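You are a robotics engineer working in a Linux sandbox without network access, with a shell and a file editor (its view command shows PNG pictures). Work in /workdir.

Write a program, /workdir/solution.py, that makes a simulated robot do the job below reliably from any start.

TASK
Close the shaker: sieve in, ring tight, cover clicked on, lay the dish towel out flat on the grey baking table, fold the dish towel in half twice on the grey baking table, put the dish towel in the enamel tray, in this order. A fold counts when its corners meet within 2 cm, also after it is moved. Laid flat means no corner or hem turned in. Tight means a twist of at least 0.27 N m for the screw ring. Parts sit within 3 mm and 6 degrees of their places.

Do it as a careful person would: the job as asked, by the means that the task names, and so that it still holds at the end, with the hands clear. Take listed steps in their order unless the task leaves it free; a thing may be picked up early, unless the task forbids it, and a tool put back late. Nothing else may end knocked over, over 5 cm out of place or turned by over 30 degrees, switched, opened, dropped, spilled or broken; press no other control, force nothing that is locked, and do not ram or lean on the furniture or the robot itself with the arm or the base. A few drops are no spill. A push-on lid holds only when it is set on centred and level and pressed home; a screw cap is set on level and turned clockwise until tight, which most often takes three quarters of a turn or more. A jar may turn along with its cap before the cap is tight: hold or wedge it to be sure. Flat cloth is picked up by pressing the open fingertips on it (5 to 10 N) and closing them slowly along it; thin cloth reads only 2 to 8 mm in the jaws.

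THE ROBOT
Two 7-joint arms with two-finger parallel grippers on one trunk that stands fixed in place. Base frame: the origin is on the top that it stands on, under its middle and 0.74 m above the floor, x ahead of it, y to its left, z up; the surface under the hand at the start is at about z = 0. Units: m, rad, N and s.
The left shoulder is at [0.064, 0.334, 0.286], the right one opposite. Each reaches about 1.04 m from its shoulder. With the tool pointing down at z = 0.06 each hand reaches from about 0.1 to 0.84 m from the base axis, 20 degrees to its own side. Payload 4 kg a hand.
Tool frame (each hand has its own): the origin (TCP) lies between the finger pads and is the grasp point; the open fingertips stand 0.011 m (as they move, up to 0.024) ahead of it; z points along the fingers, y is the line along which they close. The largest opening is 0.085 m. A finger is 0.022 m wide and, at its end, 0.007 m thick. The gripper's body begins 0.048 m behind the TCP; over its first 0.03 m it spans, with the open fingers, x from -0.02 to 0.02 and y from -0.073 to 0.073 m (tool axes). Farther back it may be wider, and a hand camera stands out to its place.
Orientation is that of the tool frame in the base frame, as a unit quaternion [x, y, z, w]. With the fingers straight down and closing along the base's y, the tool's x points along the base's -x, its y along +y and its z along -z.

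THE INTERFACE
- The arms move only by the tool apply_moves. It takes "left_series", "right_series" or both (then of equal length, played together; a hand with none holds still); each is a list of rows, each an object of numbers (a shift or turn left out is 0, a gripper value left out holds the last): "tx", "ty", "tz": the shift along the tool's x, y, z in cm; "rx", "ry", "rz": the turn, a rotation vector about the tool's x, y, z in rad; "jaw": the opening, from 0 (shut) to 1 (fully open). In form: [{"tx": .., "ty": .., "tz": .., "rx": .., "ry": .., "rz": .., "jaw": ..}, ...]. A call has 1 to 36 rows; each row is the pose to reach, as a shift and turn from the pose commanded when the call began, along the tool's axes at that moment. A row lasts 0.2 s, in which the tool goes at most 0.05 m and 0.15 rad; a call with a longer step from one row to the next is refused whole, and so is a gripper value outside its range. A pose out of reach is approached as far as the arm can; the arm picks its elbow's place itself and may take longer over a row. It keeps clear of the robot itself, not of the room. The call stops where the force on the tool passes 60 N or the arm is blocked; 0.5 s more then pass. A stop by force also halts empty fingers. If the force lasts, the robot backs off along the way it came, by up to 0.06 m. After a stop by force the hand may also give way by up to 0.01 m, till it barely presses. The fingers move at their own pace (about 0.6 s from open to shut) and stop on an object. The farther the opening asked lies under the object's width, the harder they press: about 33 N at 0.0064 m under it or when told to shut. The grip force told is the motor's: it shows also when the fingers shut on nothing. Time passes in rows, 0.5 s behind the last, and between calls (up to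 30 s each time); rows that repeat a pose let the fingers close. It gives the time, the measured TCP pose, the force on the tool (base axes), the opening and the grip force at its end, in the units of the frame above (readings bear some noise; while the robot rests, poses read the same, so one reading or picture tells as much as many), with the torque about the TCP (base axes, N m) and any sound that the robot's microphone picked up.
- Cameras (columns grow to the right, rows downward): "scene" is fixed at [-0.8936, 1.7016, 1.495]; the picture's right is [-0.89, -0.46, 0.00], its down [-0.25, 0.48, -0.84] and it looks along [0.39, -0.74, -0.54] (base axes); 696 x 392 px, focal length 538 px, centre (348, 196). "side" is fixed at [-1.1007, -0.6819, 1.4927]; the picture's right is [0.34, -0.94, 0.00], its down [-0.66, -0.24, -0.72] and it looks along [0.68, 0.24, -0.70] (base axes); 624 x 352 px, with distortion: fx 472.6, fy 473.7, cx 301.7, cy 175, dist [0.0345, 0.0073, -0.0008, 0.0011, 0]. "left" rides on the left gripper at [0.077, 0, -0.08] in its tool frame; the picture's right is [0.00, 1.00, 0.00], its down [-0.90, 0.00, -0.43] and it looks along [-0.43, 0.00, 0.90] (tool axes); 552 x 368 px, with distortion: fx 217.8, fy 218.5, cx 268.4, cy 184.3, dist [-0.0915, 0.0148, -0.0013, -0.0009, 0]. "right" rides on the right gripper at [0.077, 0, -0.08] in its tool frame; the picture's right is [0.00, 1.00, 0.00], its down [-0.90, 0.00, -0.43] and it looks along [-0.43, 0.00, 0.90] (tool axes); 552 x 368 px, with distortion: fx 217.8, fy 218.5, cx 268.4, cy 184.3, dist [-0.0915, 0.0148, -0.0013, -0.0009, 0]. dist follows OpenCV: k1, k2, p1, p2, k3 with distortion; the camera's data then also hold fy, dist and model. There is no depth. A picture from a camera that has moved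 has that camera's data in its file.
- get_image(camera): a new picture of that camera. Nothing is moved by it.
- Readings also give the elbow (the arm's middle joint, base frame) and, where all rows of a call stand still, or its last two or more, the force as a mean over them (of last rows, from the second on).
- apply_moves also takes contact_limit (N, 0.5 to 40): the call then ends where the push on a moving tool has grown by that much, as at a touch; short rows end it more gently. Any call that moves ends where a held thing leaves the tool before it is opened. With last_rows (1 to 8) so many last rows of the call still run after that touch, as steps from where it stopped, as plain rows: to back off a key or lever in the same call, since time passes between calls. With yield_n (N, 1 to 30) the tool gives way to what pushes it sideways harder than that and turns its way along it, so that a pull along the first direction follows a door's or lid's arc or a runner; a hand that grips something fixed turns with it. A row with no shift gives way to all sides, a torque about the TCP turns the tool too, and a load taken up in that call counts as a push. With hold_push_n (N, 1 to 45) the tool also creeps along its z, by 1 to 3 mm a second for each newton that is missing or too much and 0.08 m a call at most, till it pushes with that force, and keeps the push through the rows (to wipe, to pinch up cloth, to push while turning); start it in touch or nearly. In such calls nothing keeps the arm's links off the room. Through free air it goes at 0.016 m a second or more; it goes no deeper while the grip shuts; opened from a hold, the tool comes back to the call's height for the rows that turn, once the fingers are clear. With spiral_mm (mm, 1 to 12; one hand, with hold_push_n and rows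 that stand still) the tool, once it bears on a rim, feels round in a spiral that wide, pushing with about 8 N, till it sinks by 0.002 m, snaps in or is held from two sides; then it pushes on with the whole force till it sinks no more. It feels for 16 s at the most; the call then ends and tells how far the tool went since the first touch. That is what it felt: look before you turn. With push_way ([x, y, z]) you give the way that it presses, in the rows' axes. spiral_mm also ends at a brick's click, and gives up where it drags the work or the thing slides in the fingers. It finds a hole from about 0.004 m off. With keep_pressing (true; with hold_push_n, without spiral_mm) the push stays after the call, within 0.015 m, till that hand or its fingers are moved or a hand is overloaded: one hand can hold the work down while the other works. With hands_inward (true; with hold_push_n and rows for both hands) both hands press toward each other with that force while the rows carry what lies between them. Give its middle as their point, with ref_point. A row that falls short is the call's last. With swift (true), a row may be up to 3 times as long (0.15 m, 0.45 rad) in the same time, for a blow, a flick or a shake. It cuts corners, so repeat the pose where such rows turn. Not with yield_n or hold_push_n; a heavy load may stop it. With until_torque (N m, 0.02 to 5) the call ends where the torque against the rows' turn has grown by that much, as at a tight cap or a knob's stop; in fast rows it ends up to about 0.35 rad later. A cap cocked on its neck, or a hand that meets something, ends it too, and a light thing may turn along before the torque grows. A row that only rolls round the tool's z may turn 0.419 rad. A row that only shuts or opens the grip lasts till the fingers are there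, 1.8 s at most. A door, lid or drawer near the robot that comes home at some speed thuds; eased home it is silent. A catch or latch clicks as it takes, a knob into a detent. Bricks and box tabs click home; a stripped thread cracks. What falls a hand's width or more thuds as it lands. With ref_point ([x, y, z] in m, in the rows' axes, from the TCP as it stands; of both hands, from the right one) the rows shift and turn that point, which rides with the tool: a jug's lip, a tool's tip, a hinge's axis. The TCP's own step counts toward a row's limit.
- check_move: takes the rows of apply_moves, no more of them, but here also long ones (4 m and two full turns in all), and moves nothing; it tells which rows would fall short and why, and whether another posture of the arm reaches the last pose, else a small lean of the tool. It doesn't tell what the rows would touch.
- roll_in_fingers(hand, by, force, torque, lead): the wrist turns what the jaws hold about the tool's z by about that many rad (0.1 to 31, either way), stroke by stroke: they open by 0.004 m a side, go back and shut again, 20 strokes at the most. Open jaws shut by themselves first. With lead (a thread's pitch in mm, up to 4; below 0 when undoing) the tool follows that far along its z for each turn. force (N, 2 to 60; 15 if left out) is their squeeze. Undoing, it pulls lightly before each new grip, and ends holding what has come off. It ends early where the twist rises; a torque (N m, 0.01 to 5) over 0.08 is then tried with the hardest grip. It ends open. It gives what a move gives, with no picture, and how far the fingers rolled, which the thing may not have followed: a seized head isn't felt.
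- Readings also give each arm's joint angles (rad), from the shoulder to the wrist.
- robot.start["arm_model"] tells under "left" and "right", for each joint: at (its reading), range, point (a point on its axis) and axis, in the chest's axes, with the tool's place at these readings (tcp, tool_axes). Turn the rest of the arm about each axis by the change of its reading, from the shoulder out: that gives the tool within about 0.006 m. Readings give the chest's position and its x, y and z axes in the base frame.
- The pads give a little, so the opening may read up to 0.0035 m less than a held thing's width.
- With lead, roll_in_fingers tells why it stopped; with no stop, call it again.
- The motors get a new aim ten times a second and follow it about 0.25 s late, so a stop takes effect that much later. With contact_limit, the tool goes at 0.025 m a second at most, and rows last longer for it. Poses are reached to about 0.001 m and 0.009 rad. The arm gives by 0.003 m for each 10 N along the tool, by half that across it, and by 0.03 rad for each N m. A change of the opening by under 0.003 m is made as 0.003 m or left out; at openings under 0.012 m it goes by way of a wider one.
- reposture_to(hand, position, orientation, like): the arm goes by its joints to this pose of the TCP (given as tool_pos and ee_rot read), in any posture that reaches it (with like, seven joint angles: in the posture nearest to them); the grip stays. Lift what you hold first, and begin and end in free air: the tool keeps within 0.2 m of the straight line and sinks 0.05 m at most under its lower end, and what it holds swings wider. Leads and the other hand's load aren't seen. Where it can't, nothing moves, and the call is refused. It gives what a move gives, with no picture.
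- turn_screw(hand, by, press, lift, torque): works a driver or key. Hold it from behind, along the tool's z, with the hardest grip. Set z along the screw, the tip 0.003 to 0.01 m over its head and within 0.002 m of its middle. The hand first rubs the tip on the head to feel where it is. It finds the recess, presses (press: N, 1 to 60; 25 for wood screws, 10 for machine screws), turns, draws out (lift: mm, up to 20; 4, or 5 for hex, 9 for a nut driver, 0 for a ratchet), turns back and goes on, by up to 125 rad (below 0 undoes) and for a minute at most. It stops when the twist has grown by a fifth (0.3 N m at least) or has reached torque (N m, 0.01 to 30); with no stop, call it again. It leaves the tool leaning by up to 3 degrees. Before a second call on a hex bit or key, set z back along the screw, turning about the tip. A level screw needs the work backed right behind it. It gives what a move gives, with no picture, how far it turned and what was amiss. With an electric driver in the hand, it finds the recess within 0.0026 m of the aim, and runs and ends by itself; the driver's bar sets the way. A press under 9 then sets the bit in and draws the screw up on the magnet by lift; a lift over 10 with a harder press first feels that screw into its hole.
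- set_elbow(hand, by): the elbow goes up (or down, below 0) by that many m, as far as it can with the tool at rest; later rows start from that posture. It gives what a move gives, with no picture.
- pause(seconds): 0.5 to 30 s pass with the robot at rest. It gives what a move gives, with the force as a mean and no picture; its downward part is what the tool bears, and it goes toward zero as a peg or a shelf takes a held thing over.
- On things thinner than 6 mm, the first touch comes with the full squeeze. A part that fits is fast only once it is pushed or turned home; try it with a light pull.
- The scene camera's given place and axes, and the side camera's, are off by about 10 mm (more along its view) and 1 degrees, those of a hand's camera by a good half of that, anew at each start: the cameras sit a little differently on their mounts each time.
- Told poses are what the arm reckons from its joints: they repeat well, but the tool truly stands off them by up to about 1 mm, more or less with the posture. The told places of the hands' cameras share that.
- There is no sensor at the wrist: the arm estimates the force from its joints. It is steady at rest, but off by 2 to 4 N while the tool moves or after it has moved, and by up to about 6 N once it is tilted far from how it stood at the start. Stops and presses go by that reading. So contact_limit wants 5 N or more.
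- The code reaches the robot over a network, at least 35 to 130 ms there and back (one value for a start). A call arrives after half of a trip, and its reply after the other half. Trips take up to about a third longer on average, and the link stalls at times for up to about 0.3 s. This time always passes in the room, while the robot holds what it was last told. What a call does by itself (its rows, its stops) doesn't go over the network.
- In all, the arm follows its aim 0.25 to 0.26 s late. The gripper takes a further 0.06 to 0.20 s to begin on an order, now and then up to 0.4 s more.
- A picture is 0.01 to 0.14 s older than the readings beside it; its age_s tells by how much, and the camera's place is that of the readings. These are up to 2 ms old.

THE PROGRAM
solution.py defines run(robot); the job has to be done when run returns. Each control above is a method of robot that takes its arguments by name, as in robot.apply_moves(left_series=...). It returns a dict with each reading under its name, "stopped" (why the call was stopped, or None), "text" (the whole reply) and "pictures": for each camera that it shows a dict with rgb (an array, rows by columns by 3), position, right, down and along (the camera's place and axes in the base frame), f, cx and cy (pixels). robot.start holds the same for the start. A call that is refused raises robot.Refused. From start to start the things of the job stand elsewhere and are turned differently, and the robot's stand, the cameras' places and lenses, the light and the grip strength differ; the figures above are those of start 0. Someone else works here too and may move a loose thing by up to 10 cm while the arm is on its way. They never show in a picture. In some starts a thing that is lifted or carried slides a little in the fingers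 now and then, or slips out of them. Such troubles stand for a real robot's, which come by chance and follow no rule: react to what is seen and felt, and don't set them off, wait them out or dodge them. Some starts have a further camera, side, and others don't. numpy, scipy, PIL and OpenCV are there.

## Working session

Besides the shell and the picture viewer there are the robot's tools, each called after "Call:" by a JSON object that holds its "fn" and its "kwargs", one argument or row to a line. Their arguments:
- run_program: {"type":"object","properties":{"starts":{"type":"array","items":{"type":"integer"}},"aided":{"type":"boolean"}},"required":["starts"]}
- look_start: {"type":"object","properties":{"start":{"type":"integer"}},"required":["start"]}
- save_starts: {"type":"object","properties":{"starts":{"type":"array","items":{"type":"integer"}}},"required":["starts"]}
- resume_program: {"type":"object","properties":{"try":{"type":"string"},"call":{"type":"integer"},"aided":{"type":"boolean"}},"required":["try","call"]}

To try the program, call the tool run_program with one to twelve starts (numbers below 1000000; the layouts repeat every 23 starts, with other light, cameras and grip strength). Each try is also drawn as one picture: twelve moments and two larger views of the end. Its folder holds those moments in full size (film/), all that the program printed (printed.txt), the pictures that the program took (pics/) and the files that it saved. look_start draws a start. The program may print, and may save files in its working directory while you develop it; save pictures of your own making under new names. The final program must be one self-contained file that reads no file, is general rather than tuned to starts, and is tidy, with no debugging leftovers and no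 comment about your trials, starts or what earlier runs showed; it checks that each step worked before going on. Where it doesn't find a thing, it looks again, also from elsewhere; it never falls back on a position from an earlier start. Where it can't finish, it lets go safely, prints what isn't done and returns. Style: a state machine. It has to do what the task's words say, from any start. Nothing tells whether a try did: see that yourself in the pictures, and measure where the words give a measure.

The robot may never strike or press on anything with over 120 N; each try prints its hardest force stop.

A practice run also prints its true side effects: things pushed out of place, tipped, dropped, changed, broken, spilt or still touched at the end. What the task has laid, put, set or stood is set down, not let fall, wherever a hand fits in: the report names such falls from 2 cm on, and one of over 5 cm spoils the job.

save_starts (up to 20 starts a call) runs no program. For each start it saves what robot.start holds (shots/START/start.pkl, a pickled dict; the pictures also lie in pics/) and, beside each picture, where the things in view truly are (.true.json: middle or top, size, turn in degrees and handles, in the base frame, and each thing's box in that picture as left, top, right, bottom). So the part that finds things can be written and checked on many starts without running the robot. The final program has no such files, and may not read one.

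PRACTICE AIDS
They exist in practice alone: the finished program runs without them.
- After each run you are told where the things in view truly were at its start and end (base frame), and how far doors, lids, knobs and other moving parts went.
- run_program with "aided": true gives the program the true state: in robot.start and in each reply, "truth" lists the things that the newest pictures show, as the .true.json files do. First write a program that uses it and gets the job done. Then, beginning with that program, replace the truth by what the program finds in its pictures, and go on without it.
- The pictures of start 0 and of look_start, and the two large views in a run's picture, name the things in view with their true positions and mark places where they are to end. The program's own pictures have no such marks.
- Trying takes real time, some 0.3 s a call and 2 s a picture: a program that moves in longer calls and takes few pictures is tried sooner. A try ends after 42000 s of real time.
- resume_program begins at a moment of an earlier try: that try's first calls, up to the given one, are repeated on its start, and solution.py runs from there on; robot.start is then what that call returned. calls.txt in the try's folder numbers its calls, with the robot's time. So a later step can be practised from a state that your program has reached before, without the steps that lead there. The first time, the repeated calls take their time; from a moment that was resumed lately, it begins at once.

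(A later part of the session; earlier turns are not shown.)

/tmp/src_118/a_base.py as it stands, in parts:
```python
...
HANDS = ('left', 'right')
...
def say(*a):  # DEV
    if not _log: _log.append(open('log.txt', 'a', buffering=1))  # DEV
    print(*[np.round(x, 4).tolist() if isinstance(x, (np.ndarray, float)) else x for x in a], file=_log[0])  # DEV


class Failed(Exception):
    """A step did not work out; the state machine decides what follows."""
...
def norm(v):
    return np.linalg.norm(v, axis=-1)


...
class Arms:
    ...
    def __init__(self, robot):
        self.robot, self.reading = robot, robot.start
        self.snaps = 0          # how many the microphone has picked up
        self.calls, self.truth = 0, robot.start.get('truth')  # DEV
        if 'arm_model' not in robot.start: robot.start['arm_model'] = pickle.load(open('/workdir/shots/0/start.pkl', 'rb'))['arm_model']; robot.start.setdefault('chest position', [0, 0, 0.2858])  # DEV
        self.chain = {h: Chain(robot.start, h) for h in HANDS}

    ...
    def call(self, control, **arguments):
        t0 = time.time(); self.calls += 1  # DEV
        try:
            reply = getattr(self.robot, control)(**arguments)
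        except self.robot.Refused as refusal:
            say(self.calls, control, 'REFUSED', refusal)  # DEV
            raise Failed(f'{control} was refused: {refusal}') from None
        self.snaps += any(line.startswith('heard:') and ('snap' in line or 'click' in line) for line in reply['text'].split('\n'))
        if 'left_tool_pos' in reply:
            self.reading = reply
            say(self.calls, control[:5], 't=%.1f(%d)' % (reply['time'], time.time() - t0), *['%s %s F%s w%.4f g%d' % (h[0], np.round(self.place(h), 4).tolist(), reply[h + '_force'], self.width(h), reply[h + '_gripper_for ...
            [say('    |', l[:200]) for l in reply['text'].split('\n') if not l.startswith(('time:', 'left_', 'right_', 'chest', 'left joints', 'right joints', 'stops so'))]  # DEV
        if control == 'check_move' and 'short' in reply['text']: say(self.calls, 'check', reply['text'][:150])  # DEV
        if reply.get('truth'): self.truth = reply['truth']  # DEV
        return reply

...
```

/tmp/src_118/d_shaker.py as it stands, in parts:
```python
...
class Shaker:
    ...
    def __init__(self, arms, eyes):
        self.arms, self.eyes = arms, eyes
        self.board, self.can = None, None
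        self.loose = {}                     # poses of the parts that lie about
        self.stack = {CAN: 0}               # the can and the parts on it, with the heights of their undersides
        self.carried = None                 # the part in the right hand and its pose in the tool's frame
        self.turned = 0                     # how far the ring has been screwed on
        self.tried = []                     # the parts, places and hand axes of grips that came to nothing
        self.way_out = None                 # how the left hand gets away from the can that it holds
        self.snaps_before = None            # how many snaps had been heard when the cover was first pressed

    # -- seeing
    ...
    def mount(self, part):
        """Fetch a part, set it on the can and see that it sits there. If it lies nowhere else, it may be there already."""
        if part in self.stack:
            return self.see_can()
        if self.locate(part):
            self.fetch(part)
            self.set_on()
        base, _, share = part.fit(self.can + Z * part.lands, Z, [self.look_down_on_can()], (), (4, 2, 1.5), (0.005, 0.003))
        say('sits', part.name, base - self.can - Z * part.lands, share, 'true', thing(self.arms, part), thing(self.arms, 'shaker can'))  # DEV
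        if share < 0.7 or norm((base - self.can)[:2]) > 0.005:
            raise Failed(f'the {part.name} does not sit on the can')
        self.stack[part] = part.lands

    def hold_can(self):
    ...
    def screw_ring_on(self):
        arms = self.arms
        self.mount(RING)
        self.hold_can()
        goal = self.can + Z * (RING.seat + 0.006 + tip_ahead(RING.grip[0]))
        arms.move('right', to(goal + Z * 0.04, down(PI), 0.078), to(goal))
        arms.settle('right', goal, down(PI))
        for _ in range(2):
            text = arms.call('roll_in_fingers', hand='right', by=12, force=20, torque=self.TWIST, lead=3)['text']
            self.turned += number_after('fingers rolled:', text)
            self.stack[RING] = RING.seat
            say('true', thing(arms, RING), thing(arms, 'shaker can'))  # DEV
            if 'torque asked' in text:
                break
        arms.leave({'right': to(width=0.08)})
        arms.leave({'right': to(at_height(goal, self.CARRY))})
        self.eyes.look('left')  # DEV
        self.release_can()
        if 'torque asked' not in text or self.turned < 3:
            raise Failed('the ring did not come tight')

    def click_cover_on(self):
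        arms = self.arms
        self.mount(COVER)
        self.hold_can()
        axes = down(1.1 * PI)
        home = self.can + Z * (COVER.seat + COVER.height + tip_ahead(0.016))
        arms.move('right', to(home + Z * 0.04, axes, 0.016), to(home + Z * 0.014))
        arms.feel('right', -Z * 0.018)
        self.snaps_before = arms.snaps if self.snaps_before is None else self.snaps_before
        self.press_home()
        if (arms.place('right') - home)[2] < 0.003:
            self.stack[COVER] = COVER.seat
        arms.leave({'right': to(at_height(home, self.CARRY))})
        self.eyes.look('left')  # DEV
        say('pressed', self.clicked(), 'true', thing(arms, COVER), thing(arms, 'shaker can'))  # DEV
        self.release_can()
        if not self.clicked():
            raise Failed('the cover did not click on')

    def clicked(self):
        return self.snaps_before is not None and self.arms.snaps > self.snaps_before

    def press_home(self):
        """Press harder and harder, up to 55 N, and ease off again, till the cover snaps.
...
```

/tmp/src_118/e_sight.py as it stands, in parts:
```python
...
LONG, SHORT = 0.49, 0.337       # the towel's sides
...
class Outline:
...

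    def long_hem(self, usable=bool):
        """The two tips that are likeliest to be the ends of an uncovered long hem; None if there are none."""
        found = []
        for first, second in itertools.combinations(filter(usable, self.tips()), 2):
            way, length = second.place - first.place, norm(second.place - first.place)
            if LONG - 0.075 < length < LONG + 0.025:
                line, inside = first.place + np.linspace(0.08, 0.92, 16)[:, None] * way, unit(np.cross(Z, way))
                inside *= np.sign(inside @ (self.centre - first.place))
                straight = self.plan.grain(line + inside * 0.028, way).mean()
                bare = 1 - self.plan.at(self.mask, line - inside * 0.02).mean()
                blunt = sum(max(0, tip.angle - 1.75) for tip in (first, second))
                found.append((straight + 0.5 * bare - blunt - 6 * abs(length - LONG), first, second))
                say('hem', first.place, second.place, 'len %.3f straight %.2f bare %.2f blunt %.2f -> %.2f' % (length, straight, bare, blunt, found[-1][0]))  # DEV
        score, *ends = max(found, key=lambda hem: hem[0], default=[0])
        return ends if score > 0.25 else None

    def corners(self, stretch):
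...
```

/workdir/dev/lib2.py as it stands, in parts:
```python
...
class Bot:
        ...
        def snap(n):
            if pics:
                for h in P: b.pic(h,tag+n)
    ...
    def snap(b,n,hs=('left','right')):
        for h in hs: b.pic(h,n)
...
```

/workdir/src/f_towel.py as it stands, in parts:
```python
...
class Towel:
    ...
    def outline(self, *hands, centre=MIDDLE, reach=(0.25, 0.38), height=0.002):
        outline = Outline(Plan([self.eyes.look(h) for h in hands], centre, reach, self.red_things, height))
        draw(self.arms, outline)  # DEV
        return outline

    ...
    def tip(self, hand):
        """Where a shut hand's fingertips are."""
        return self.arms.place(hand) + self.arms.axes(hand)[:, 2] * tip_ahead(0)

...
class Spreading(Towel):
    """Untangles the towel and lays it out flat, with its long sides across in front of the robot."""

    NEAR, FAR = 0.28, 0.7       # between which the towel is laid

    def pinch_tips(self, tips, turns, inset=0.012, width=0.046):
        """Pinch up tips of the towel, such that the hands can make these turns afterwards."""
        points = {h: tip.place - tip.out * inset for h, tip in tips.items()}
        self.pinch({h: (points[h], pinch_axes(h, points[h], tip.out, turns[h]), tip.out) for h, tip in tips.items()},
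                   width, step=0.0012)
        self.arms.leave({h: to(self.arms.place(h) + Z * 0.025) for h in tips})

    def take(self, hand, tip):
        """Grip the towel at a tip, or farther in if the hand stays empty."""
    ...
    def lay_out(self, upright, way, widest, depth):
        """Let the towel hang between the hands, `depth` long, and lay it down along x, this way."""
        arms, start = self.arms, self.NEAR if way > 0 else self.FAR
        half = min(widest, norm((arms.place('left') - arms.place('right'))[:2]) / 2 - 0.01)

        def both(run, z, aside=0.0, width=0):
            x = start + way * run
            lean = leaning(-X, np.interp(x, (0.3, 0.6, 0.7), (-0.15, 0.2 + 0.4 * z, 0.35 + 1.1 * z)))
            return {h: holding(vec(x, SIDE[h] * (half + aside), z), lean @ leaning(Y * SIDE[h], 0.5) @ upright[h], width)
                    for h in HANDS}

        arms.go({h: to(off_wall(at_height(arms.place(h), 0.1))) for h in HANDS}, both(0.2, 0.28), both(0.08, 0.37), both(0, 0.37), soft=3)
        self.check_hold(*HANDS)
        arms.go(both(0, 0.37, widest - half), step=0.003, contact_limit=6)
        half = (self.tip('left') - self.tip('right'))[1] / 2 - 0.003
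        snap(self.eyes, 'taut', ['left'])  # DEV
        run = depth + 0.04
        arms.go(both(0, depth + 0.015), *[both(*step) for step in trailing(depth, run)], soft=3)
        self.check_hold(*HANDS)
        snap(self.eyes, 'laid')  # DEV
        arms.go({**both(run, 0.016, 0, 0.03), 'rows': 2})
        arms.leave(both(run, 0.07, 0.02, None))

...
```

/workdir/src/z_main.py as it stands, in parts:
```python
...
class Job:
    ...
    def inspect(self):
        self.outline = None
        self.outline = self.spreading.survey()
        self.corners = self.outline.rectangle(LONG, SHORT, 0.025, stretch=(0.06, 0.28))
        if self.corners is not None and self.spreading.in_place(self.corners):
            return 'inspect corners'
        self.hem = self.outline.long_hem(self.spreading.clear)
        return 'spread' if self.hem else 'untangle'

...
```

```bash
cd /workdir; python3 - <<'EOF'
def sub(f,a,b):
    s=open(f).read(); assert s.count(a)==1,(f,a,s.count(a)); open(f,'w').write(s.replace(a,b))
sub('src/a_base.py',"np.round(x, 4).tolist() if isinstance(x, (np.ndarray, float)) else x for x in a]","np.round(x * 1.0, 4).tolist() if isinstance(x, (np.ndarray, float)) else x for x in a]")
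EOF
d=runs/118_start406; n=$(grep -n "^STATE cover" $d/log.txt | head -1| cut -d: -f1); tail -n +$n $d/log.txt | grep -v "^[0-9]* apply\|    |" | cut -c1-220 | head -60; grep -h "^pressed" runs/118*/log.txt | cut -c1-90;  for d in runs/118*; do grep -B6 "heard: snap" $d/log.txt | grep -c "F\[.*, [1-5][0-9]\.[0-9]\] w0.01"; done | tr '\n' ' '
```

```text
STATE cover call 75 t 170.7
grip plan cover cost 0.19 z [0.3013, 0.3012, -0.9047] x [0.6397, 0.6398, 0.426] room 0.0103
78 pic p078r
sight cover [0.1226, 0.1187, 0.0101] score 0.62 share 0.94 true [0.122, 0.12, 0.019]
84 pic p084r
held cover [-0.0076, 0.0001, 0.0253] was [-0.0085, 0.0, 0.0248] [0.4282, 0.0005, -0.9037] 0.9118
sight ring [0.1942, 0.1259, 0.0857] score 0.64 share 1.00 true [0.194, 0.128, 0.094]
set cover True short -0.0068 off [-0.0002, 0.0] true {'centre': [0.193, 0.128, 0.11], 'yaw': 79.0, 'tilt': 0} {'centre': [0.193, 0.128, 0.055], 'yaw': -103.0, 'tilt': 0}
92 pic p092r
sits cover [-0.0005, 0.0, -0.0059] 1.0 true {'centre': [0.193, 0.128, 0.11], 'yaw': 79.0, 'tilt': 0} {'centre': [0.193, 0.128, 0.055], 'yaw': -103.0, 'tilt': 0}
100 pic p100r
sight cover [0.1932, 0.1243, 0.1055] score 0.64 share 0.44 true [0.193, 0.126, 0.11]
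FAILED cover the can is not in sight
STATE cover call 105 t 212.6
108 pic p108r
111 pic p111r
114 pic p114r
search can [0.192, 0.1294, 0.0124] [0.0, 0.0, 1.0] score 0.44 share 0.57
search can [-0.0209, 0.0506, -0.0] [-0.0, 0.0, 1.0] score 0.31 share 0.38
search can [0.0345, 0.0274, -0.0003] [-0.0, 0.0, 1.0] score 0.28 share 0.27
search can [0.0474, -0.0012, 0.0005] [-0.0, -0.0, 1.0] score 0.28 share 0.27
search sieve [0.0352, 0.0282, 0.0787] [0.0, 0.0, 1.0] score 0.28 share 0.24
search sieve [0.0785, 0.0595, 0.0792] [0.0, 0.0, 1.0] score 0.26 share 0.16
search sieve [0.0876, 0.0406, 0.0789] [-0.0, -0.0, 1.0] score 0.26 share 0.20
search sieve [0.0358, 0.0505, 0.0794] [-0.0, -0.0, 1.0] score 0.25 share 0.20
search ring [0.1928, 0.1249, 0.0874] [-0.0, -0.0, 1.0] score 0.28 share 0.61
search cover [0.1927, 0.125, 0.1016] [0.0, 0.0, 1.0] score 0.48 share 0.91
117 pic p117r
sight cover [0.1922, 0.1243, 0.1063] score 0.48 share 0.40 true [0.193, 0.126, 0.11]
120 pic p120r
123 pic p123r
126 pic p126r
search can [0.1919, 0.1294, 0.0126] [0.0, 0.0, 1.0] score 0.44 share 0.58
search can [-0.0681, 0.0496, -0.0] [0.0, 0.0, 1.0] score 0.31 share 0.47
search can [0.0456, 0.0504, 0.0006] [0.0, 0.0, 1.0] score 0.28 share 0.23
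search can [0.0343, 0.0279, -0.0005] [0.0, 0.0, 1.0] score 0.27 share 0.22
search sieve [-0.0593, 0.0487, 0.0791] [0.0, -0.0, 1.0] score 0.28 share 0.30
search sieve [0.088, 0.0403, 0.079] [0.0, -0.0, 1.0] score 0.26 share 0.17
search sieve [0.078, 0.0594, 0.0789] [0.0, 0.0, 1.0] score 0.26 share 0.20
search sieve [-0.0191, 0.0502, 0.0788] [0.0, 0.0, 1.0] score 0.25 share 0.31
search ring [0.1927, 0.125, 0.0873] [-0.0, -0.0, 1.0] score 0.27 share 0.61
search cover [0.1927, 0.125, 0.1015] [0.0, 0.0, 1.0] score 0.48 share 0.96
129 pic p129r
sight cover [0.1914, 0.126, 0.1084] score 0.47 share 0.42 true [0.193, 0.126, 0.11]
132 pic p132r
135 pic p135r
138 pic p138r
search can [0.192, 0.1295, 0.0123] [0.0, 0.0, 1.0] score 0.45 share 0.59
search can [-0.0694, 0.0498, -0.0003] [-0.0, -0.0, 1.0] score 0.31 share 0.55
search can [-0.0208, 0.0485, -0.0004] [-0.0001, 0.0, 1.0] score 0.29 share 0.37
search can [0.0467, 0.0502, 0.0004] [0.0, 0.0, 1.0] score 0.29 share 0.22
search sieve [0.0781, 0.0594, 0.079] [0.0, 0.0, 1.0] score 0.27 share 0.20
search sieve [-0.0569, 0.0481, 0.0795] [0.0, -0.0, 1.0] score 0.26 share 0.28
search sieve [0.035, 0.0284, 0.0789] [0.0, 0.0, 1.0] score 0.26 share 0.25
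search sieve [0.0497, 0.0506, 0.0795] [0.0, -0.0, 1.0] score 0.25 share 0.24
search ring [0.1927, 0.1249, 0.0873] [-0.0, -0.0, 1.0] score 0.26 share 0.67
search cover [0.1927, 0.125, 0.1014] [0.0, 0.0001, 1.0] score 0.48 share 0.96
141 pic p141r
sight cover [0.1939, 0.1244, 0.1063] score 0.48 share 0.40 true [0.193, 0.126, 0.11]
FAILED cover the can cannot be made out
pressed True true {'centre': [0.198, 0.125, 0.108], 'yaw': -120.0, 'tilt': 0} {'centre': [
pressed True true {'centre': [0.192, 0.122, 0.109], 'yaw': -1.0, 'tilt': 0} {'centre': [0.
pressed True true {'centre': [0.197, 0.125, 0.108], 'yaw': 56.0, 'tilt': 0} {'centre': [0.
pressed True true {'centre': [0.199, 0.122, 0.109], 'yaw': 22.0, 'tilt': 0} {'centre': [0.
pressed True true {'centre': [0.196, 0.124, 0.108], 'yaw': -15.0, 'tilt': 0} {'centre': [0
pressed True true {'centre': [0.196, 0.125, 0.109], 'yaw': -116.0, 'tilt': 0} {'centre': [
pressed True true {'centre': [0.195, 0.125, 0.108], 'yaw': 74.0, 'tilt': 0} {'centre': [0.
pressed True true {'centre': [0.2, 0.126, 0.109], 'yaw': 72.0, 'tilt': 0} {'centre': [0.2,
pressed True true {'centre': [0.196, 0.124, 0.109], 'yaw': 135.0, 'tilt': 0} {'centre': [0
pressed True true {'centre': [0.195, 0.125, 0.108], 'yaw': -20.0, 'tilt': 0} {'centre': [0
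pressed True true {'centre': [0.193, 0.125, 0.108], 'yaw': 120.0, 'tilt': 0} {'centre': [0
2 3 2 2 2 4 0 4 2 5 4 2 
```

```bash
cd /workdir; python3 - <<'EOF'
def sub(f,a,b):
    s=open(f).read(); assert s.count(a)==1,(f,a,s.count(a)); open(f,'w').write(s.replace(a,b))
A='src/a_base.py'; D='src/d_shaker.py'
sub(A,"self.snaps = 0          # how many the microphone has picked up","self.snapped = False    # whether the microphone has picked up a snap")
sub(A,"self.snaps += any(","self.snapped |= any(")
sub(D,"""        self.snaps_before = None            # how many snaps had been heard when the cover was first pressed
""","")
sub(D,"""        self.snaps_before = arms.snaps if self.snaps_before is None else self.snaps_before
""","")
sub(D,"""    def clicked(self):
        return self.snaps_before is not None and self.arms.snaps > self.snaps_before

""","")
s=open(D).read().replace("self.clicked()","arms.snapped"); open(D,'w').write(s)
sub(D,"""            raise Failed('the ring did not come tight')
""","""            raise Failed('the ring did not come tight')
        arms.snapped = False
""")
sub(D,"self.stack[part] = part.lands\n","self.stack[part] = np.clip(base[2] - self.can[2], part.seat, part.lands)\n")
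EOF
grep -h "^sits" runs/118*/log.txt | cut -c1-60 | sort | awk '{print $2,$5,$6}' | tr '\n' ';'; echo; d=runs/118_start409; n=$(grep -n "^STATE turn" $d/log.txt | head -1| cut -d: -f1); tail -n +$n $d/log.txt | grep  "^STATE\|^FAILED\|^tail\|^first\|^spread\|GAPS survey\|^hem" | grep -v "STATE inspect " | cut -c1-150 | head -120; python3 dev/mont.py /tmp/m.png 5 0.34 $d/*map.png
```

```text
cover -0.0017] 1.0;cover -0.0009] 1.0;cover -0.0014] 1.0;cover -0.0021] 1.0;cover -0.0012] 1.0;cover -0.0026] 1.0;cover -0.0059] 1.0;cover -0.001] 1.0;cover -0.0026] 1.0;cover -0.0036] 1.0;cover -0.0014] 1.0;cover -0.0024] 1.0;ring -0.0004] 1.0;ring 0.0009] 1.0;ring -0.0013] 1.0;ring -0.0016] 1.0;ring -0.0012] 1.0;ring -0.0012] 1.0;ring -0.0005] 1.0;ring -0.0008] 1.0;ring -0.0011] 1.0;ring -0.0021] 1.0;ring -0.0009] 1.0;ring -0.0012] 1.0;sieve 0.0012] 0.9792;sieve -0.0017] 1.0;sieve 0.0003] 1.0;sieve 0.0004] 1.0;sieve -0.0005] 1.0;sieve -0.0004] 1.0;sieve 0.0001] 0.9583;sieve 0.0012] 0.9792;sieve -0.0] 1.0;sieve 0.0002] 1.0;sieve -0.0] 1.0;sieve 0.0001] 1.0;
STATE turn to towel call 134 t 246.1
STATE untangle call 137 t 265.1
GAPS survey (321 -333 1) (207 -238 1) (109 -240 1) (331 -291 32) 01:148 32:229 03:53 12:98 02:231 13:138 0.14
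first right [0.3473, -0.2976, 0.0] [0.3463, -0.3136, 0.0] [0.8781, -0.4786, -0.0] 1.6272
GAPS survey (477 -339 18) (322 36 1) (583 119 1) (502 -176 11) 01:406 32:306 03:165 12:273 02:470 13:278 0.57
tail [0.581, 0.12, 0.0] 1.5383 length 0.5314
FAILED untangle the left hand does not hold the towel
GAPS survey (441 -303 11) (297 46 1) (525 166 1) (505 -133 10) 01:377 32:299 03:181 12:257 02:476 13:274 0.57
hem [0.425, -0.369, 0.0] [0.3, 0.048, 0.0] len 0.435 straight 0.82 bare 1.00 blunt 0.26 -> 0.73
hem [0.516, -0.37, 0.0] [0.3, 0.048, 0.0] len 0.471 straight 0.18 bare 0.09 blunt 0.53 -> -0.42
STATE spread call 172 t 330.7
spread 1.0 {'left': 1.284776215216925, 'right': -1.5309513703493618}
GAPS survey (684 -192 1) (655 215 17) (329 230 1) (369 -248 1) 01:408 32:479 03:319 12:326 02:551 13:544 0.95
hem [0.353, -0.245, 0.0] [0.331, 0.231, 0.0] len 0.477 straight 0.96 bare 1.00 blunt 0.41 -> 0.97
hem [0.691, -0.193, 0.0] [0.656, 0.227, 0.0] len 0.421 straight 0.94 bare 1.00 blunt 0.37 -> 0.66
STATE spread call 191 t 368.1
spread 1.0 {'left': 1.5675895017626136, 'right': -1.4546789705625187}
GAPS survey (328 -257 1) (346 219 1) (667 237 2) (643 -227 11) 01:476 32:464 03:316 12:321 02:599 13:535 0.99
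STATE smooth call 209 t 392.9
GAPS survey (328 -257 1) (345 218 1) (667 238 2) (668 -248 4) 01:475 32:486 03:340 12:322 02:599 13:567 1.0
STATE spread call 261 t 458.7
spread -1.0 {'left': -1.5847247946960445, 'right': 1.5607238929736482}
FAILED spread stopped in row 20 (left hand): the held thing left the tool; the commanded pose is now the measured one
GAPS survey (654 -179 3) (505 -128 1) (486 -113 2) (420 -301 10) 01:157 32:199 03:263 12:24 02:180 13:192 0.27
STATE untangle call 280 t 485.8
GAPS survey (437 -231 2) (430 -162 6) (436 -82 1) (497 -89 1) 01:69 32:61 03:154 12:80 02:149 13:99 0.24
tail [0.51, -0.063, 0.0] 1.7606 length 0.3383
GAPS survey (368 135 1) (543 -5 1) (346 -10 1) (459 381 13) 01:224 32:407 03:262 12:197 02:146 13:395 0.48
tail [0.562, -0.052, 0.0] 2.0824 length 0.4635
GAPS survey (354 90 2) (552 -226 26) (431 -169 1) (593 212 4) 01:373 32:414 03:268 12:136 02:270 13:440 0.52
hem [0.434, -0.169, 0.0] [0.625, 0.21, 0.0] len 0.424 straight 0.48 bare 0.12 blunt 0.18 -> -0.03
hem [0.57, -0.258, 0.0] [0.625, 0.21, 0.0] len 0.471 straight 0.15 bare 0.12 blunt 0.64 -> -0.54
hem [0.631, -0.256, 0.0] [0.625, 0.21, 0.0] len 0.466 straight 0.01 bare 0.99 blunt 0.18 -> 0.18
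hem [0.631, -0.256, 0.0] [0.362, 0.093, 0.0] len 0.441 straight 0.32 bare 0.11 blunt 0.02 -> 0.07
STATE untangle call 333 t 579.7
GAPS survey (484 48 1) (503 -350 30) (578 -246 20) (417 -21 1) 01:399 32:277 03:96 12:128 02:309 13:341 0.38
tail [0.479, 0.044, 0.0] 1.6536 length 0.445
GAPS survey (469 397 16) (491 43 14) (467 -23 2) (485 205 1) 01:354 32:228 03:193 12:71 02:420 13:162 0.33
tail [0.536, -0.026, 0.0] 2.2312 length 0.4329
GAPS survey (537 -38 9) (483 -340 16) (503 -293 26) (380 -38 1) 01:306 32:284 03:157 12:52 02:257 13:319 0.35
tail [0.38, -0.007, 0.0] 1.7527 length 0.4016
GAPS survey (470 156 7) (499 -67 12) (479 125 7) (458 370 24) 01:224 32:246 03:215 12:193 02:32 13:439 0.41
tail [0.499, -0.065, 0.0] 2.0314 length 0.4658
GAPS survey (340 119 17) (607 -263 9) (418 -71 9) (594 226 12) 01:466 32:345 03:275 12:269 02:205 13:489 0.57
hem [0.638, -0.252, 0.0] [0.645, 0.249, 0.0] len 0.501 straight -0.58 bare 1.00 blunt 0.29 -> -0.44
hem [0.638, -0.252, 0.0] [0.341, 0.12, 0.0] len 0.476 straight 0.96 bare 0.38 blunt 0.27 -> 0.80
STATE spread call 412 t 731.5
spread 1.0 {'left': 0.8910002192304578, 'right': 3.0963398320098774}
GAPS survey (609 238 16) (651 -228 5) (490 -240 4) (376 151 1) 01:468 32:407 03:249 12:161 02:492 13:468 0.65
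hem [0.503, -0.269, 0.0] [0.371, 0.138, 0.0] len 0.428 straight 0.98 bare 1.00 blunt 0.60 -> 0.51
hem [0.662, -0.223, 0.0] [0.643, 0.235, 0.0] len 0.458 straight 0.83 bare 0.78 blunt 0.00 -> 1.03
hem [0.662, -0.223, 0.0] [0.371, 0.138, 0.0] len 0.464 straight 0.03 bare 0.00 blunt 0.60 -> -0.72
hem [0.679, -0.16, 0.0] [0.371, 0.138, 0.0] len 0.429 straight -0.49 bare 0.00 blunt 1.11 -> -1.97
STATE spread call 434 t 780.2
spread -1.0 {'left': -1.5920734053322882, 'right': 1.4739890648594614}
GAPS survey (342 252 1) (349 -233 21) (482 -173 1) (565 171 33) 01:485 32:355 03:239 12:147 02:447 13:458 0.67
hem [0.344, -0.232, 0.0] [0.577, 0.159, 0.0] len 0.455 straight 0.04 bare 0.06 blunt 0.64 -> -0.78
hem [0.344, -0.232, 0.0] [0.559, 0.202, 0.0] len 0.484 straight 0.34 bare 0.00 blunt 0.53 -> -0.22
hem [0.344, -0.232, 0.0] [0.322, 0.252, 0.0] len 0.484 straight 0.59 bare 0.06 blunt 0.00 -> 0.59
hem [0.505, -0.209, 0.0] [0.322, 0.252, 0.0] len 0.496 straight -0.45 bare 0.00 blunt 0.71 -> -1.19
STATE spread call 452 t 810.9
spread 1.0 {'left': 2.005857282603399, 'right': -2.337593705225051}
GAPS survey (643 227 3) (627 -245 2) (473 -289 4) (430 165 1) 01:472 32:456 03:221 12:160 02:543 13:454 0.71
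hem [0.475, -0.287, 0.0] [0.424, 0.202, 0.0] len 0.492 straight 0.93 bare 0.25 blunt 0.45 -> 0.59
hem [0.639, -0.245, 0.0] [0.676, 0.227, 0.0] len 0.473 straight 0.83 bare 0.31 blunt 0.08 -> 0.80
hem [0.639, -0.245, 0.0] [0.424, 0.202, 0.0] len 0.496 straight 0.09 bare 0.00 blunt 0.54 -> -0.48
hem [0.667, -0.208, 0.0] [0.676, 0.227, 0.0] len 0.435 straight 0.88 bare 1.00 blunt 0.62 -> 0.42
hem [0.667, -0.208, 0.0] [0.424, 0.202, 0.0] len 0.477 straight -0.00 bare 0.00 blunt 1.08 -> -1.16
STATE spread call 470 t 843.7
spread -1.0 {'left': -1.6255248828210775, 'right': 2.1005582778731435}
GAPS survey (340 252 2) (353 -234 24) (498 -259 1) (588 174 32) 01:486 32:443 03:261 12:148 02:534 13:470 0.72
hem [0.344, -0.238, 0.0] [0.596, 0.162, 0.0] len 0.473 straight -0.11 bare 0.02 blunt 0.46 -> -0.66
hem [0.344, -0.238, 0.0] [0.574, 0.2, 0.0] len 0.495 straight 0.19 bare 0.00 blunt 0.56 -> -0.40
hem [0.344, -0.238, 0.0] [0.317, 0.248, 0.0] len 0.487 straight 0.52 bare 0.62 blunt 0.02 -> 0.79
hem [0.508, -0.268, 0.0] [0.596, 0.162, 0.0] len 0.439 straight 0.94 bare 0.29 blunt 0.44 -> 0.34
hem [0.508, -0.268, 0.0] [0.574, 0.2, 0.0] len 0.473 straight 0.97 bare 0.00 blunt 0.55 -> 0.32
STATE spread call 488 t 875.9
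spread 1.0 {'left': 1.761637635085842, 'right': -2.3544739394494076}
GAPS survey (624 237 7) (635 -251 5) (440 -275 4) (430 170 1) 01:488 32:445 03:205 12:196 02:544 13:468 0.74
hem [0.442, -0.274, 0.0] [0.398, 0.18, 0.0] len 0.456 straight 0.98 bare 1.00 blunt 0.65 -> 0.63
hem [0.69, -0.244, 0.0] [0.652, 0.236, 0.0] len 0.482 straight 0.81 bare 1.00 blunt 0.13 -> 1.13
hem [0.69, -0.244, 0.0] [0.398, 0.18, 0.0] len 0.515 straight -0.52 bare 0.00 blunt 0.65 -> -1.31
STATE spread call 506 t 903.6
spread -1.0 {'left': -1.764380868379477, 'right': 1.417424834026198}
FAILED spread stopped in row 15 (right hand): the held thing left the tool; the commanded pose is now the measured one
GAPS survey (414 310 7) (539 -114 2) (466 -177 4) (466 241 1) 01:442 32:418 03:86 12:96 02:489 13:362 0.44
hem [0.467, -0.176, 0.0] [0.543, 0.31, 0.0] len 0.492 straight 0.58 bare 0.06 blunt 0.22 -> 0.38
hem [0.467, -0.176, 0.0] [0.417, 0.314, 0.0] len 0.493 straight 0.95 bare 1.00 blunt 0.00 -> 1.43
hem [0.589, -0.152, 0.0] [0.543, 0.31, 0.0] len 0.464 straight 0.43 bare 0.27 blunt 0.69 -> -0.29
hem [0.589, -0.152, 0.0] [0.417, 0.314, 0.0] len 0.497 straight -0.06 bare 0.12 blunt 0.48 -> -0.52
STATE spread call 525 t 932.9
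spread 1.0 {'left': 1.0682192780964996, 'right': -1.7080594640204785}
GAPS survey (652 240 32) (393 -106 18) (647 -282 28) (452 95 1) 01:432 32:425 03:248 12:309 02:522 13:210 0.57
hem [0.655, -0.281, 0.0] [0.418, 0.091, 0.0] len 0.441 straight 0.87 bare 0.19 blunt 0.60 -> 0.07
hem [0.655, 0.275, 0.0] [0.391, -0.1, 0.0] len 0.459 straight -0.04 bare 0.25 blunt 0.38 -> -0.48
STATE untangle call 543 t 961.1
GAPS survey (598 78 9) (526 -205 1) (469 -388 57) (415 -28 3) 01:292 32:368 03:211 12:199 02:485 13:208 0.36
tail [0.591, 0.087, 0.0] 1.4965 length 0.5021
GAPS survey (433 368 38) (494 -79 15) (378 -126 1) (450 142 8) 01:451 32:277 03:228 12:125 02:498 13:225 0.38
tail [0.375, -0.122, 0.0] 1.3644 length 0.5313
```

View /tmp/m.png

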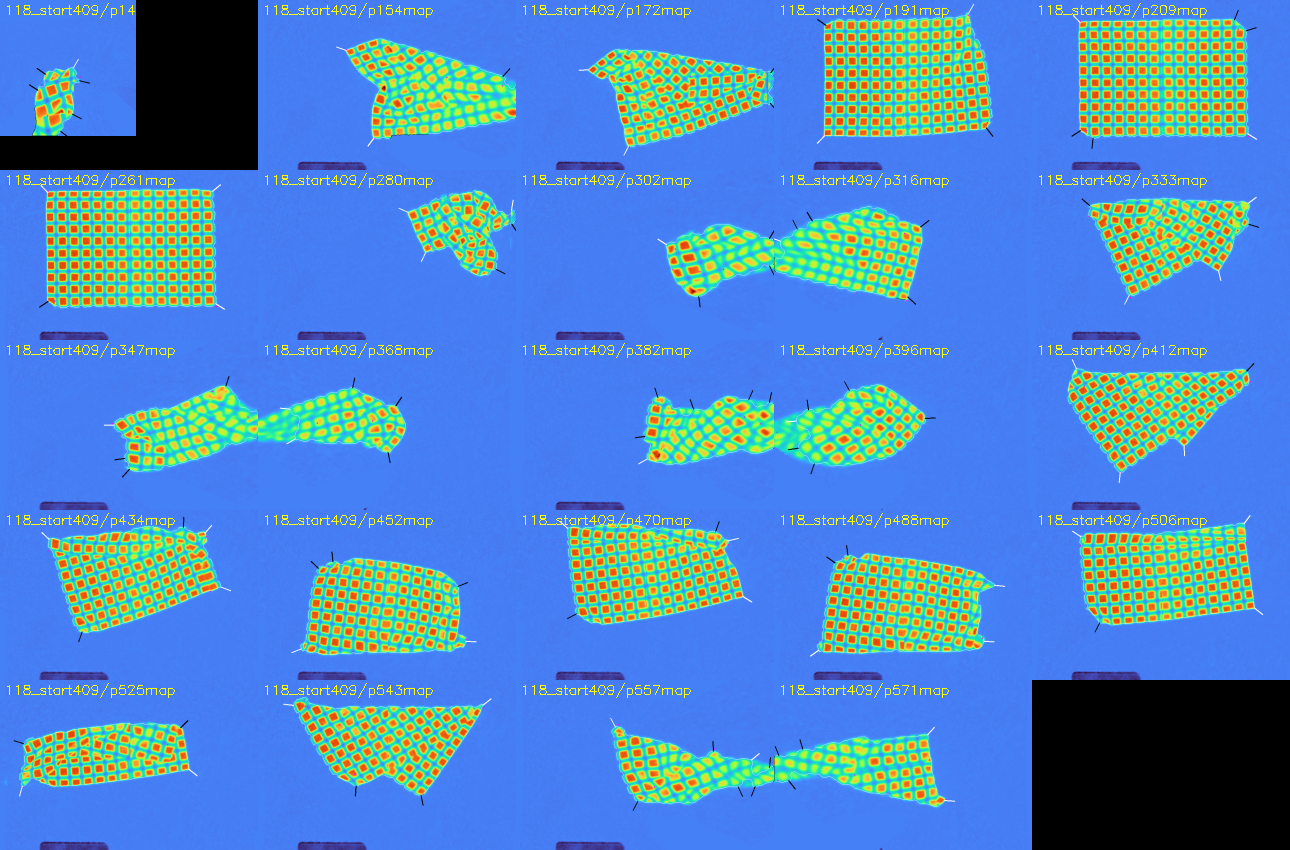

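```bash
cd /workdir; for s in 404 407 405 411 409; do d=runs/118_start$s; echo == $s; grep -h "^CORNER\|^BEND\|^WIPE\|^STATE first\|^STATE spread\|^spread" $d/log.txt | sed -e 's/reach \[[^]]*\]//' -e "s/ {'left': .*'right': .*[0-9]\{8\}}//" -e 's/CORNER //' -e "s/[][(),']//g" | awk '/^STATE/{printf "\n%s\n",$0;next} /^spread/{printf "%s | ",$0;next} /^(BEND|WIPE)/{printf "%s | ",$0;next} {printf "%s%s lack %s h %s (%s d%s z%s) | ",substr($1,1,1),($2>500?"F":"N"),$5,$7,$9,$11,$13}'; done | cut -c1-700
```

```text
== 404

STATE spread call 208 t 353.0
spread 1.0 | lF lack 13.0 h 2 (c1 d10 z11) | rF lack 5.3 h 2 (c0 d1 z13) | BEND {left: 0.0012} | lF lack 4.5 h -2 (c1 d-1 z2) | lN lack 3.8 h -1 (c2 d0 z2) | rN lack 28.0 h 6 (c3 d41 z1) | BEND {right: 0.002} | rN lack 40.3 h 7 (c3 d39 z2) | WIPE right | rN lack 40.5 h 4 (c3 d42 z1) | 
STATE spread call 271 t 438.8
spread -1.0 | WIPE right | lF lack 3.0 h -2 (c2 d1 z1) | rF lack 23.8 h 22 (c3 d18 z31) | BEND {right: 0.002} | rF lack 34.3 h 5 (c3 d44 z24) | lN lack 23.2 h 10 (c1 d21 z13) | rN lack 6.3 h -1 (c0 d-9 z1) | BEND {left: 0.0016} | lN lack 6.3 h -1 (c1 d8 z1) | 
STATE spread call 330 t 516.7
spread 1.0 | lF lack 25.5 h 3 (c1 d32 z11) | rF lack 7.5 h 2 (c0 d3 z10) | BEND {left: 0.002} | lF lack 24.3 h 5 (c1 d30 z8) | WIPE left | lF lack 15.0 h 12 (c1 d12 z22) | WIPE right | lN lack 4.2 h 0 (c2 d-2 z2) | rN lack 29.8 h 1 (c3 d49 z1) | BEND {right: 0.002} | rN lack 39.5 h 4 (c3 d42 z2) | 
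STATE spread call 399 t 599.6
spread -1.0 | WIPE right | lF lack 3.3 h -1 (c2 d0 z1) | rF lack 20.3 h 22 (c3 d21 z30) | BEND {right: 0.0016} | rF lack 4.8 h 8 (c3 d8 z13) | BEND {right: 0.0012} | rF lack 5.0 h 11 (c3 d5 z16) | lN lack 12.5 h 4 (c1 d14 z1) | rN lack 7.3 h -1 (c0 d-2 z3) | BEND {left: 0.0023} | lN lack 25.5 h 8 (c1 d13 z1) | WIPE left | lN lack 26.3 h 7 (c1 d10 z1) | 
STATE spread call 477 t 702.9
spread -1.0 | lF lack 23.5 h 7 (c1 d27 z16) | rF lack 7.2 h 0 (c0 d3 z5) | BEND {left: 0.002} | lF lack 26.0 h 10 (c1 d21 z20) | WIPE left | lF lack 24.3 h 10 (c1 d-4 z19) | lN lack 5.5 h 0 (c2 d-6 z2) | rN lack 1.7 h -2 (c3 d21 z1) | WIPE right | rN lack 1.5 h -3 (c3 d21 z1) | 
STATE spread call 541 t 778.4
spread 1.0 | lF lack 6.3 h 9 (c2 d1 z14) | rF lack 26.3 h 2 (c3 d32 z21) | BEND {right: 0.0016} | rF lack 3.8 h -2 (c3 d-1 z1) | lN lack 23.5 h 3 (c1 d30 z1) | rN lack 7.0 h -2 (c0 d-1 z1) | BEND {left: 0.002} | lN lack 28.0 h 6 (c1 d28 z1) | WIPE left | lN lack 23.2 h 4 (c1 d3 z1) | BEND {left: 0.002} | lN lack 27.8 h 7 (c1 d-1 z1) | 
STATE spread call 612 t 870.3
spread -1.0 | lF lack 24.0 h 8 (c1 d29 z17) | rF lack 7.5 h 1 (c0 d2 z5) | BEND {left: 0.0016} | lF lack 5.8 h 4 (c1 d7 z8) | lN lack 3.5 h -1 (c2 d-3 z2) | rN lack 13.3 h 4 (c3 d10 z11) | BEND {right: 0.0012} | rN lack 3.0 h -3 (c3 d-4 z1) | 
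STATE first fold call 665 t 937.7
== 407

STATE spread call 194 t 341.5
spread 1.0 | lF lack 13.3 h 6 (c1 d14 z12) | rF lack 12.7 h 14 (c0 d13 z18) | BEND {left: 0.0013 right: 0.0015} | lF lack 3.0 h 4 (c1 d3 z5) | rF lack 8.2 h 1 (c0 d-2 z4) | lN lack 5.5 h 7 (c2 d10 z8) | rN lack 3.8 h -1 (c3 d-3 z1) | 
STATE spread call 243 t 417.1
spread 1.0 | lF lack 5.5 h 1 (c2 d3 z1) | rF lack 12.8 h 3 (c3 d19 z16) | BEND {right: 0.0015} | rF lack 6.5 h 10 (c3 d-1 z14) | lN lack 3.0 h 1 (c1 d2 z1) | rN lack 6.5 h -1 (c0 d2 z1) | 
STATE spread call 287 t 470.6
spread 1.0 | lF lack 19.8 h 9 (c1 d28 z18) | rF lack 7.5 h 2 (c0 d-1 z8) | BEND {left: 0.0015} | lF lack 3.5 h 1 (c1 d4 z4) | lN lack 5.8 h 1 (c2 d2 z1) | rN lack 3.3 h -2 (c3 d0 z1) | 
STATE first fold call 340 t 539.8
== 405

STATE spread call 172 t 322.2
spread 1.0 | lF lack 13.0 h 3 (c1 d15 z15) | rF lack 8.3 h 1 (c0 d3 z3) | BEND {left: 0.0011} | lF lack 3.5 h 1 (c1 d1 z4) | lN lack 6.5 h 8 (c2 d4 z11) | rN lack 3.5 h -2 (c3 d-1 z1) | 
STATE spread call 227 t 407.6
spread 1.0 | lF lack 3.5 h 1 (c2 d1 z4) | rF lack 14.2 h 6 (c3 d20 z20) | BEND {right: 0.002} | rF lack 15.2 h 15 (c3 d10 z20) | WIPE right | rF lack 8.7 h 11 (c3 d3 z16) | BEND {right: 0.0015} | rF lack 2.5 h 6 (c3 d-4 z8) | lN lack 3.0 h -1 (c1 d-2 z1) | rN lack 4.5 h 0 (c0 d0 z1) | 
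STATE first fold call 292 t 487.4
== 411

STATE spread call 203 t 383.0
spread 1.0 | lF lack 2.7 h 7 (c2 d2 z10) | rF lack 7.0 h 3 (c3 d3 z7) | lN lack 14.3 h 2 (c1 d17 z1) | rN lack 5.5 h -1 (c0 d-6 z1) | BEND {left: 0.0} | lN lack 15.0 h 1 (c1 d18 z1) | 
STATE spread call 248 t 446.8
spread -1.0 | lF lack 12.5 h 6 (c1 d11 z12) | rF lack 6.2 h -1 (c0 d-3 z1) | BEND {left: 0.0011} | lF lack 3.0 h -1 (c1 d0 z1) | lN lack 2.0 h 6 (c2 d-4 z8) | rN lack 23.0 h 9 (c3 d15 z13) | BEND {right: 0.0016} | rN lack 4.5 h -2 (c3 d2 z1) | 
STATE first fold call 320 t 559.5
== 409

STATE spread call 172 t 330.7
spread 1.0 | 
STATE spread call 191 t 368.1
spread 1.0 | lF lack 4.2 h 2 (c2 d2 z2) | rF lack 24.8 h 5 (c3 d37 z11) | BEND {right: 0.0015} | rF lack 12.0 h 7 (c3 d15 z14) | BEND {right: 0.0011} | rF lack 4.0 h 1 (c3 d4 z4) | lN lack 18.3 h 2 (c1 d25 z1) | rN lack 5.8 h -1 (c0 d-4 z1) | BEND {left: 0.0} | lN lack 16.2 h 0 (c1 d25 z1) | BEND {left: 0.0} | lN lack 16.0 h 0 (c1 d25 z1) | 
STATE spread call 261 t 458.7
spread -1.0 | 
STATE spread call 412 t 731.5
spread 1.0 | 
STATE spread call 434 t 780.2
spread -1.0 | 
STATE spread call 452 t 810.9
spread 1.0 | 
STATE spread call 470 t 843.7
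spread -1.0 | 
STATE spread call 488 t 875.9
spread 1.0 | 
STATE spread call 506 t 903.6
spread -1.0 | 
STATE spread call 525 t 932.9
spread 1.0 | 
```

```bash
cd /workdir; python3 - <<'EOF'
def sub(f,a,b):
    s=open(f).read(); assert s.count(a)==1,(f,a,s.count(a)); open(f,'w').write(s.replace(a,b))
T='src/f_towel.py'; M='src/z_main.py'; E='src/e_sight.py'
sub(E,'''    def long_hem(self, usable=bool):
        """The two tips that are likeliest to be the ends of an uncovered long hem; None if there are none."""
''','''    def long_hem(self, usable, shunned):
        """The two tips that are likeliest to be the ends of an uncovered long hem; None if there are none.

        Tips near the shunned places are second choice.
        """
''')
sub(E,'''                found.append((straight + 0.5 * bare - blunt - 6 * abs(length - LONG), first, second))
                say('hem', first.place, second.place, 'len %.3f straight %.2f bare %.2f blunt %.2f -> %.2f' % (length, straight, bare, blunt, found[-1][0]))  # DEV
        score, *ends = max(found, key=lambda hem: hem[0], default=[0])
        return ends if score > 0.25 else None
''','''                score = straight + 0.5 * bare - blunt - 6 * abs(length - LONG)
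                dislike = 0.3 * sum(norm(tip.place - place) < 0.08 for tip in (first, second) for place in shunned)
                say('hem', first.place, second.place, 'len %.3f straight %.2f bare %.2f blunt %.2f -> %.2f - %.1f' % (length, straight, bare, blunt, score, dislike))  # DEV
                if score > 0.25:
                    found.append((score - dislike, [first, second]))
        return max(found, key=lambda hem: hem[0])[1] if found else None
''')
sub(T,'''    NEAR, FAR = 0.28, 0.7       # between which the towel is laid
''','''    NEAR, FAR = 0.28, 0.7       # between which the towel is laid
    last_held = ()              # where the fingers let it go; the same grip again would keep the same pleats
''')
sub(T,'''        snap(self.eyes, 'laid')  # DEV
''','''        self.last_held = [self.tip(h) for h in HANDS]
        snap(self.eyes, 'laid')  # DEV
''')
sub(M,"self.outline.long_hem(self.spreading.clear)","self.outline.long_hem(self.spreading.clear, self.spreading.last_held)")
EOF
cat dev/dry.py; cat dev/load.py
```

```text
import sys,glob,pickle,numpy as np,os,random
os.makedirs('/tmp/dry',exist_ok=True); os.chdir('/tmp/dry'); sys.path.insert(0,'/workdir')
import solution as S
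from solution import *
class Fake:
    class Refused(Exception): pass
    def __init__(s):
        s.start=pickle.load(open('/workdir/shots/0/start.pkl','rb')); s.r={k:v for k,v in s.start.items() if k not in('pictures',)}; s.r['text']=''; s.r['stopped']=None
        for h in HANDS: s.r[h+'_tool_pos']=Towel.SURVEY[h][0].tolist(); s.r[h+'_ee_rot']=Rot.from_matrix(Towel.SURVEY[h][1]).as_quat().tolist()
    def apply_moves(s,**k):
        s.r=dict(s.r)
        for h in HANDS:
            rows=k.get(h+'_series')
            if rows:
                R=Rot.from_quat(s.r[h+'_ee_rot']); w=rows[-1]
                s.r[h+'_tool_pos']=(np.array(s.r[h+'_tool_pos'])+R.apply([w['tx'],w['ty'],w['tz']])/100).tolist(); s.r[h+'_ee_rot']=(R*Rot.from_rotvec([w['rx'],w['ry'],w['rz']])).as_quat().tolist()
                for w in rows:
                    if 'jaw' in w: s.r[h+'_gripper_width']=max(w['jaw']*OPEN,random.choice([0.0012,0.0017,0.002,0.0035,0.0035]))
        s.r['time']+=1; return s.r
    def get_image(s,camera): return {'pictures':{camera:pickle.load(open('/workdir/runs/110_start211/p002l.pkl','rb'))},'text':''}
S.keep=lambda *a,**k:None
job=Job(Fake()); job.spreading,job.folding=[k(job.arms,job.eyes,Board(vec(0.135,0.16,0,0.1,0.125)),[]) for k in (Spreading,Folding)]
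job.corners=np.array([[.67,-.245,0],[.67,.245,0],[.333,.245,0],[.333,-.245,0]])
class O:
    def bluntness(s,c): return np.random.rand(4)*0.035
    def middle(s,a,b): return (a+b)/2
    def face(s,c): return random.choice([-1,1])
job.outline=O()
real=S.cloth_near
def fake(view,corner,out,solids):
    a,b=np.mgrid[-0.06:0.03:0.002,-0.06:0.06:0.002]; m=(np.abs(b)<-a-random.choice([0,0,0,0.02]))&(a<-random.choice([0,0,0.005,0.012,0.02])); return a[m],b[m]
S.cloth_near=fake
for i in range(1):
    t=job.arms.reading['time']; job.smooth(); print(job.flaws.astype(int),job.arms.reading['time']-t,end='; ')
job.folding.centred=lambda e,a,w:e
for i in range(3):
  for f in (job.first_fold,lambda:job.folding.second_fold(job.outline,np.array([[.28,-.1,0],[.62,-.1,0],[.62,.14,0],[.28,.14,0]]),i%2),job.spreading.let_go,job.spreading.take_posture,lambda:job.folding.corner_gap(np.array([[.33,-.11,0],[.57,-.09,0],[.56,.08,0],[.31,.05,0]]))):
    try: print(f(),end=' ')
    except Failed as e: print(e,end='; ')
"offline: the program's namespace g, and view(pkl)"
import sys,re,pickle,glob,os,numpy as np,cv2
src=''.join(open(f).read() for f in sorted(glob.glob('/workdir/src/[a-z]_*.py')))
src=''.join(l for l in src.splitlines(True) if not l.rstrip().endswith('# DEV'))
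g={}; exec(src,g)
def view(f):
    p=pickle.load(open(f,'rb')); cam=g['Camera'](); cam.mount,cam.grey=p['mount'],p['grey']; h=p['cam']; LL=p['last']
    v=g['View'](p,cam,(np.array(LL[h+'_tool_pos']),g['Rot'].from_quat(LL[h+'_ee_rot']).as_matrix(),LL[h+'_gripper_width']))
    t=next((t for t in p['truth'] or [] if t['name']=='dish towel'),None); v.true=t and np.array(t['own_corners']); v.pic=p['rgb']
    return v
def cs(l): return np.array([[int(v) for v in p.split()] for p in re.findall(r'\(([-\d ]+)\)',l)])
```

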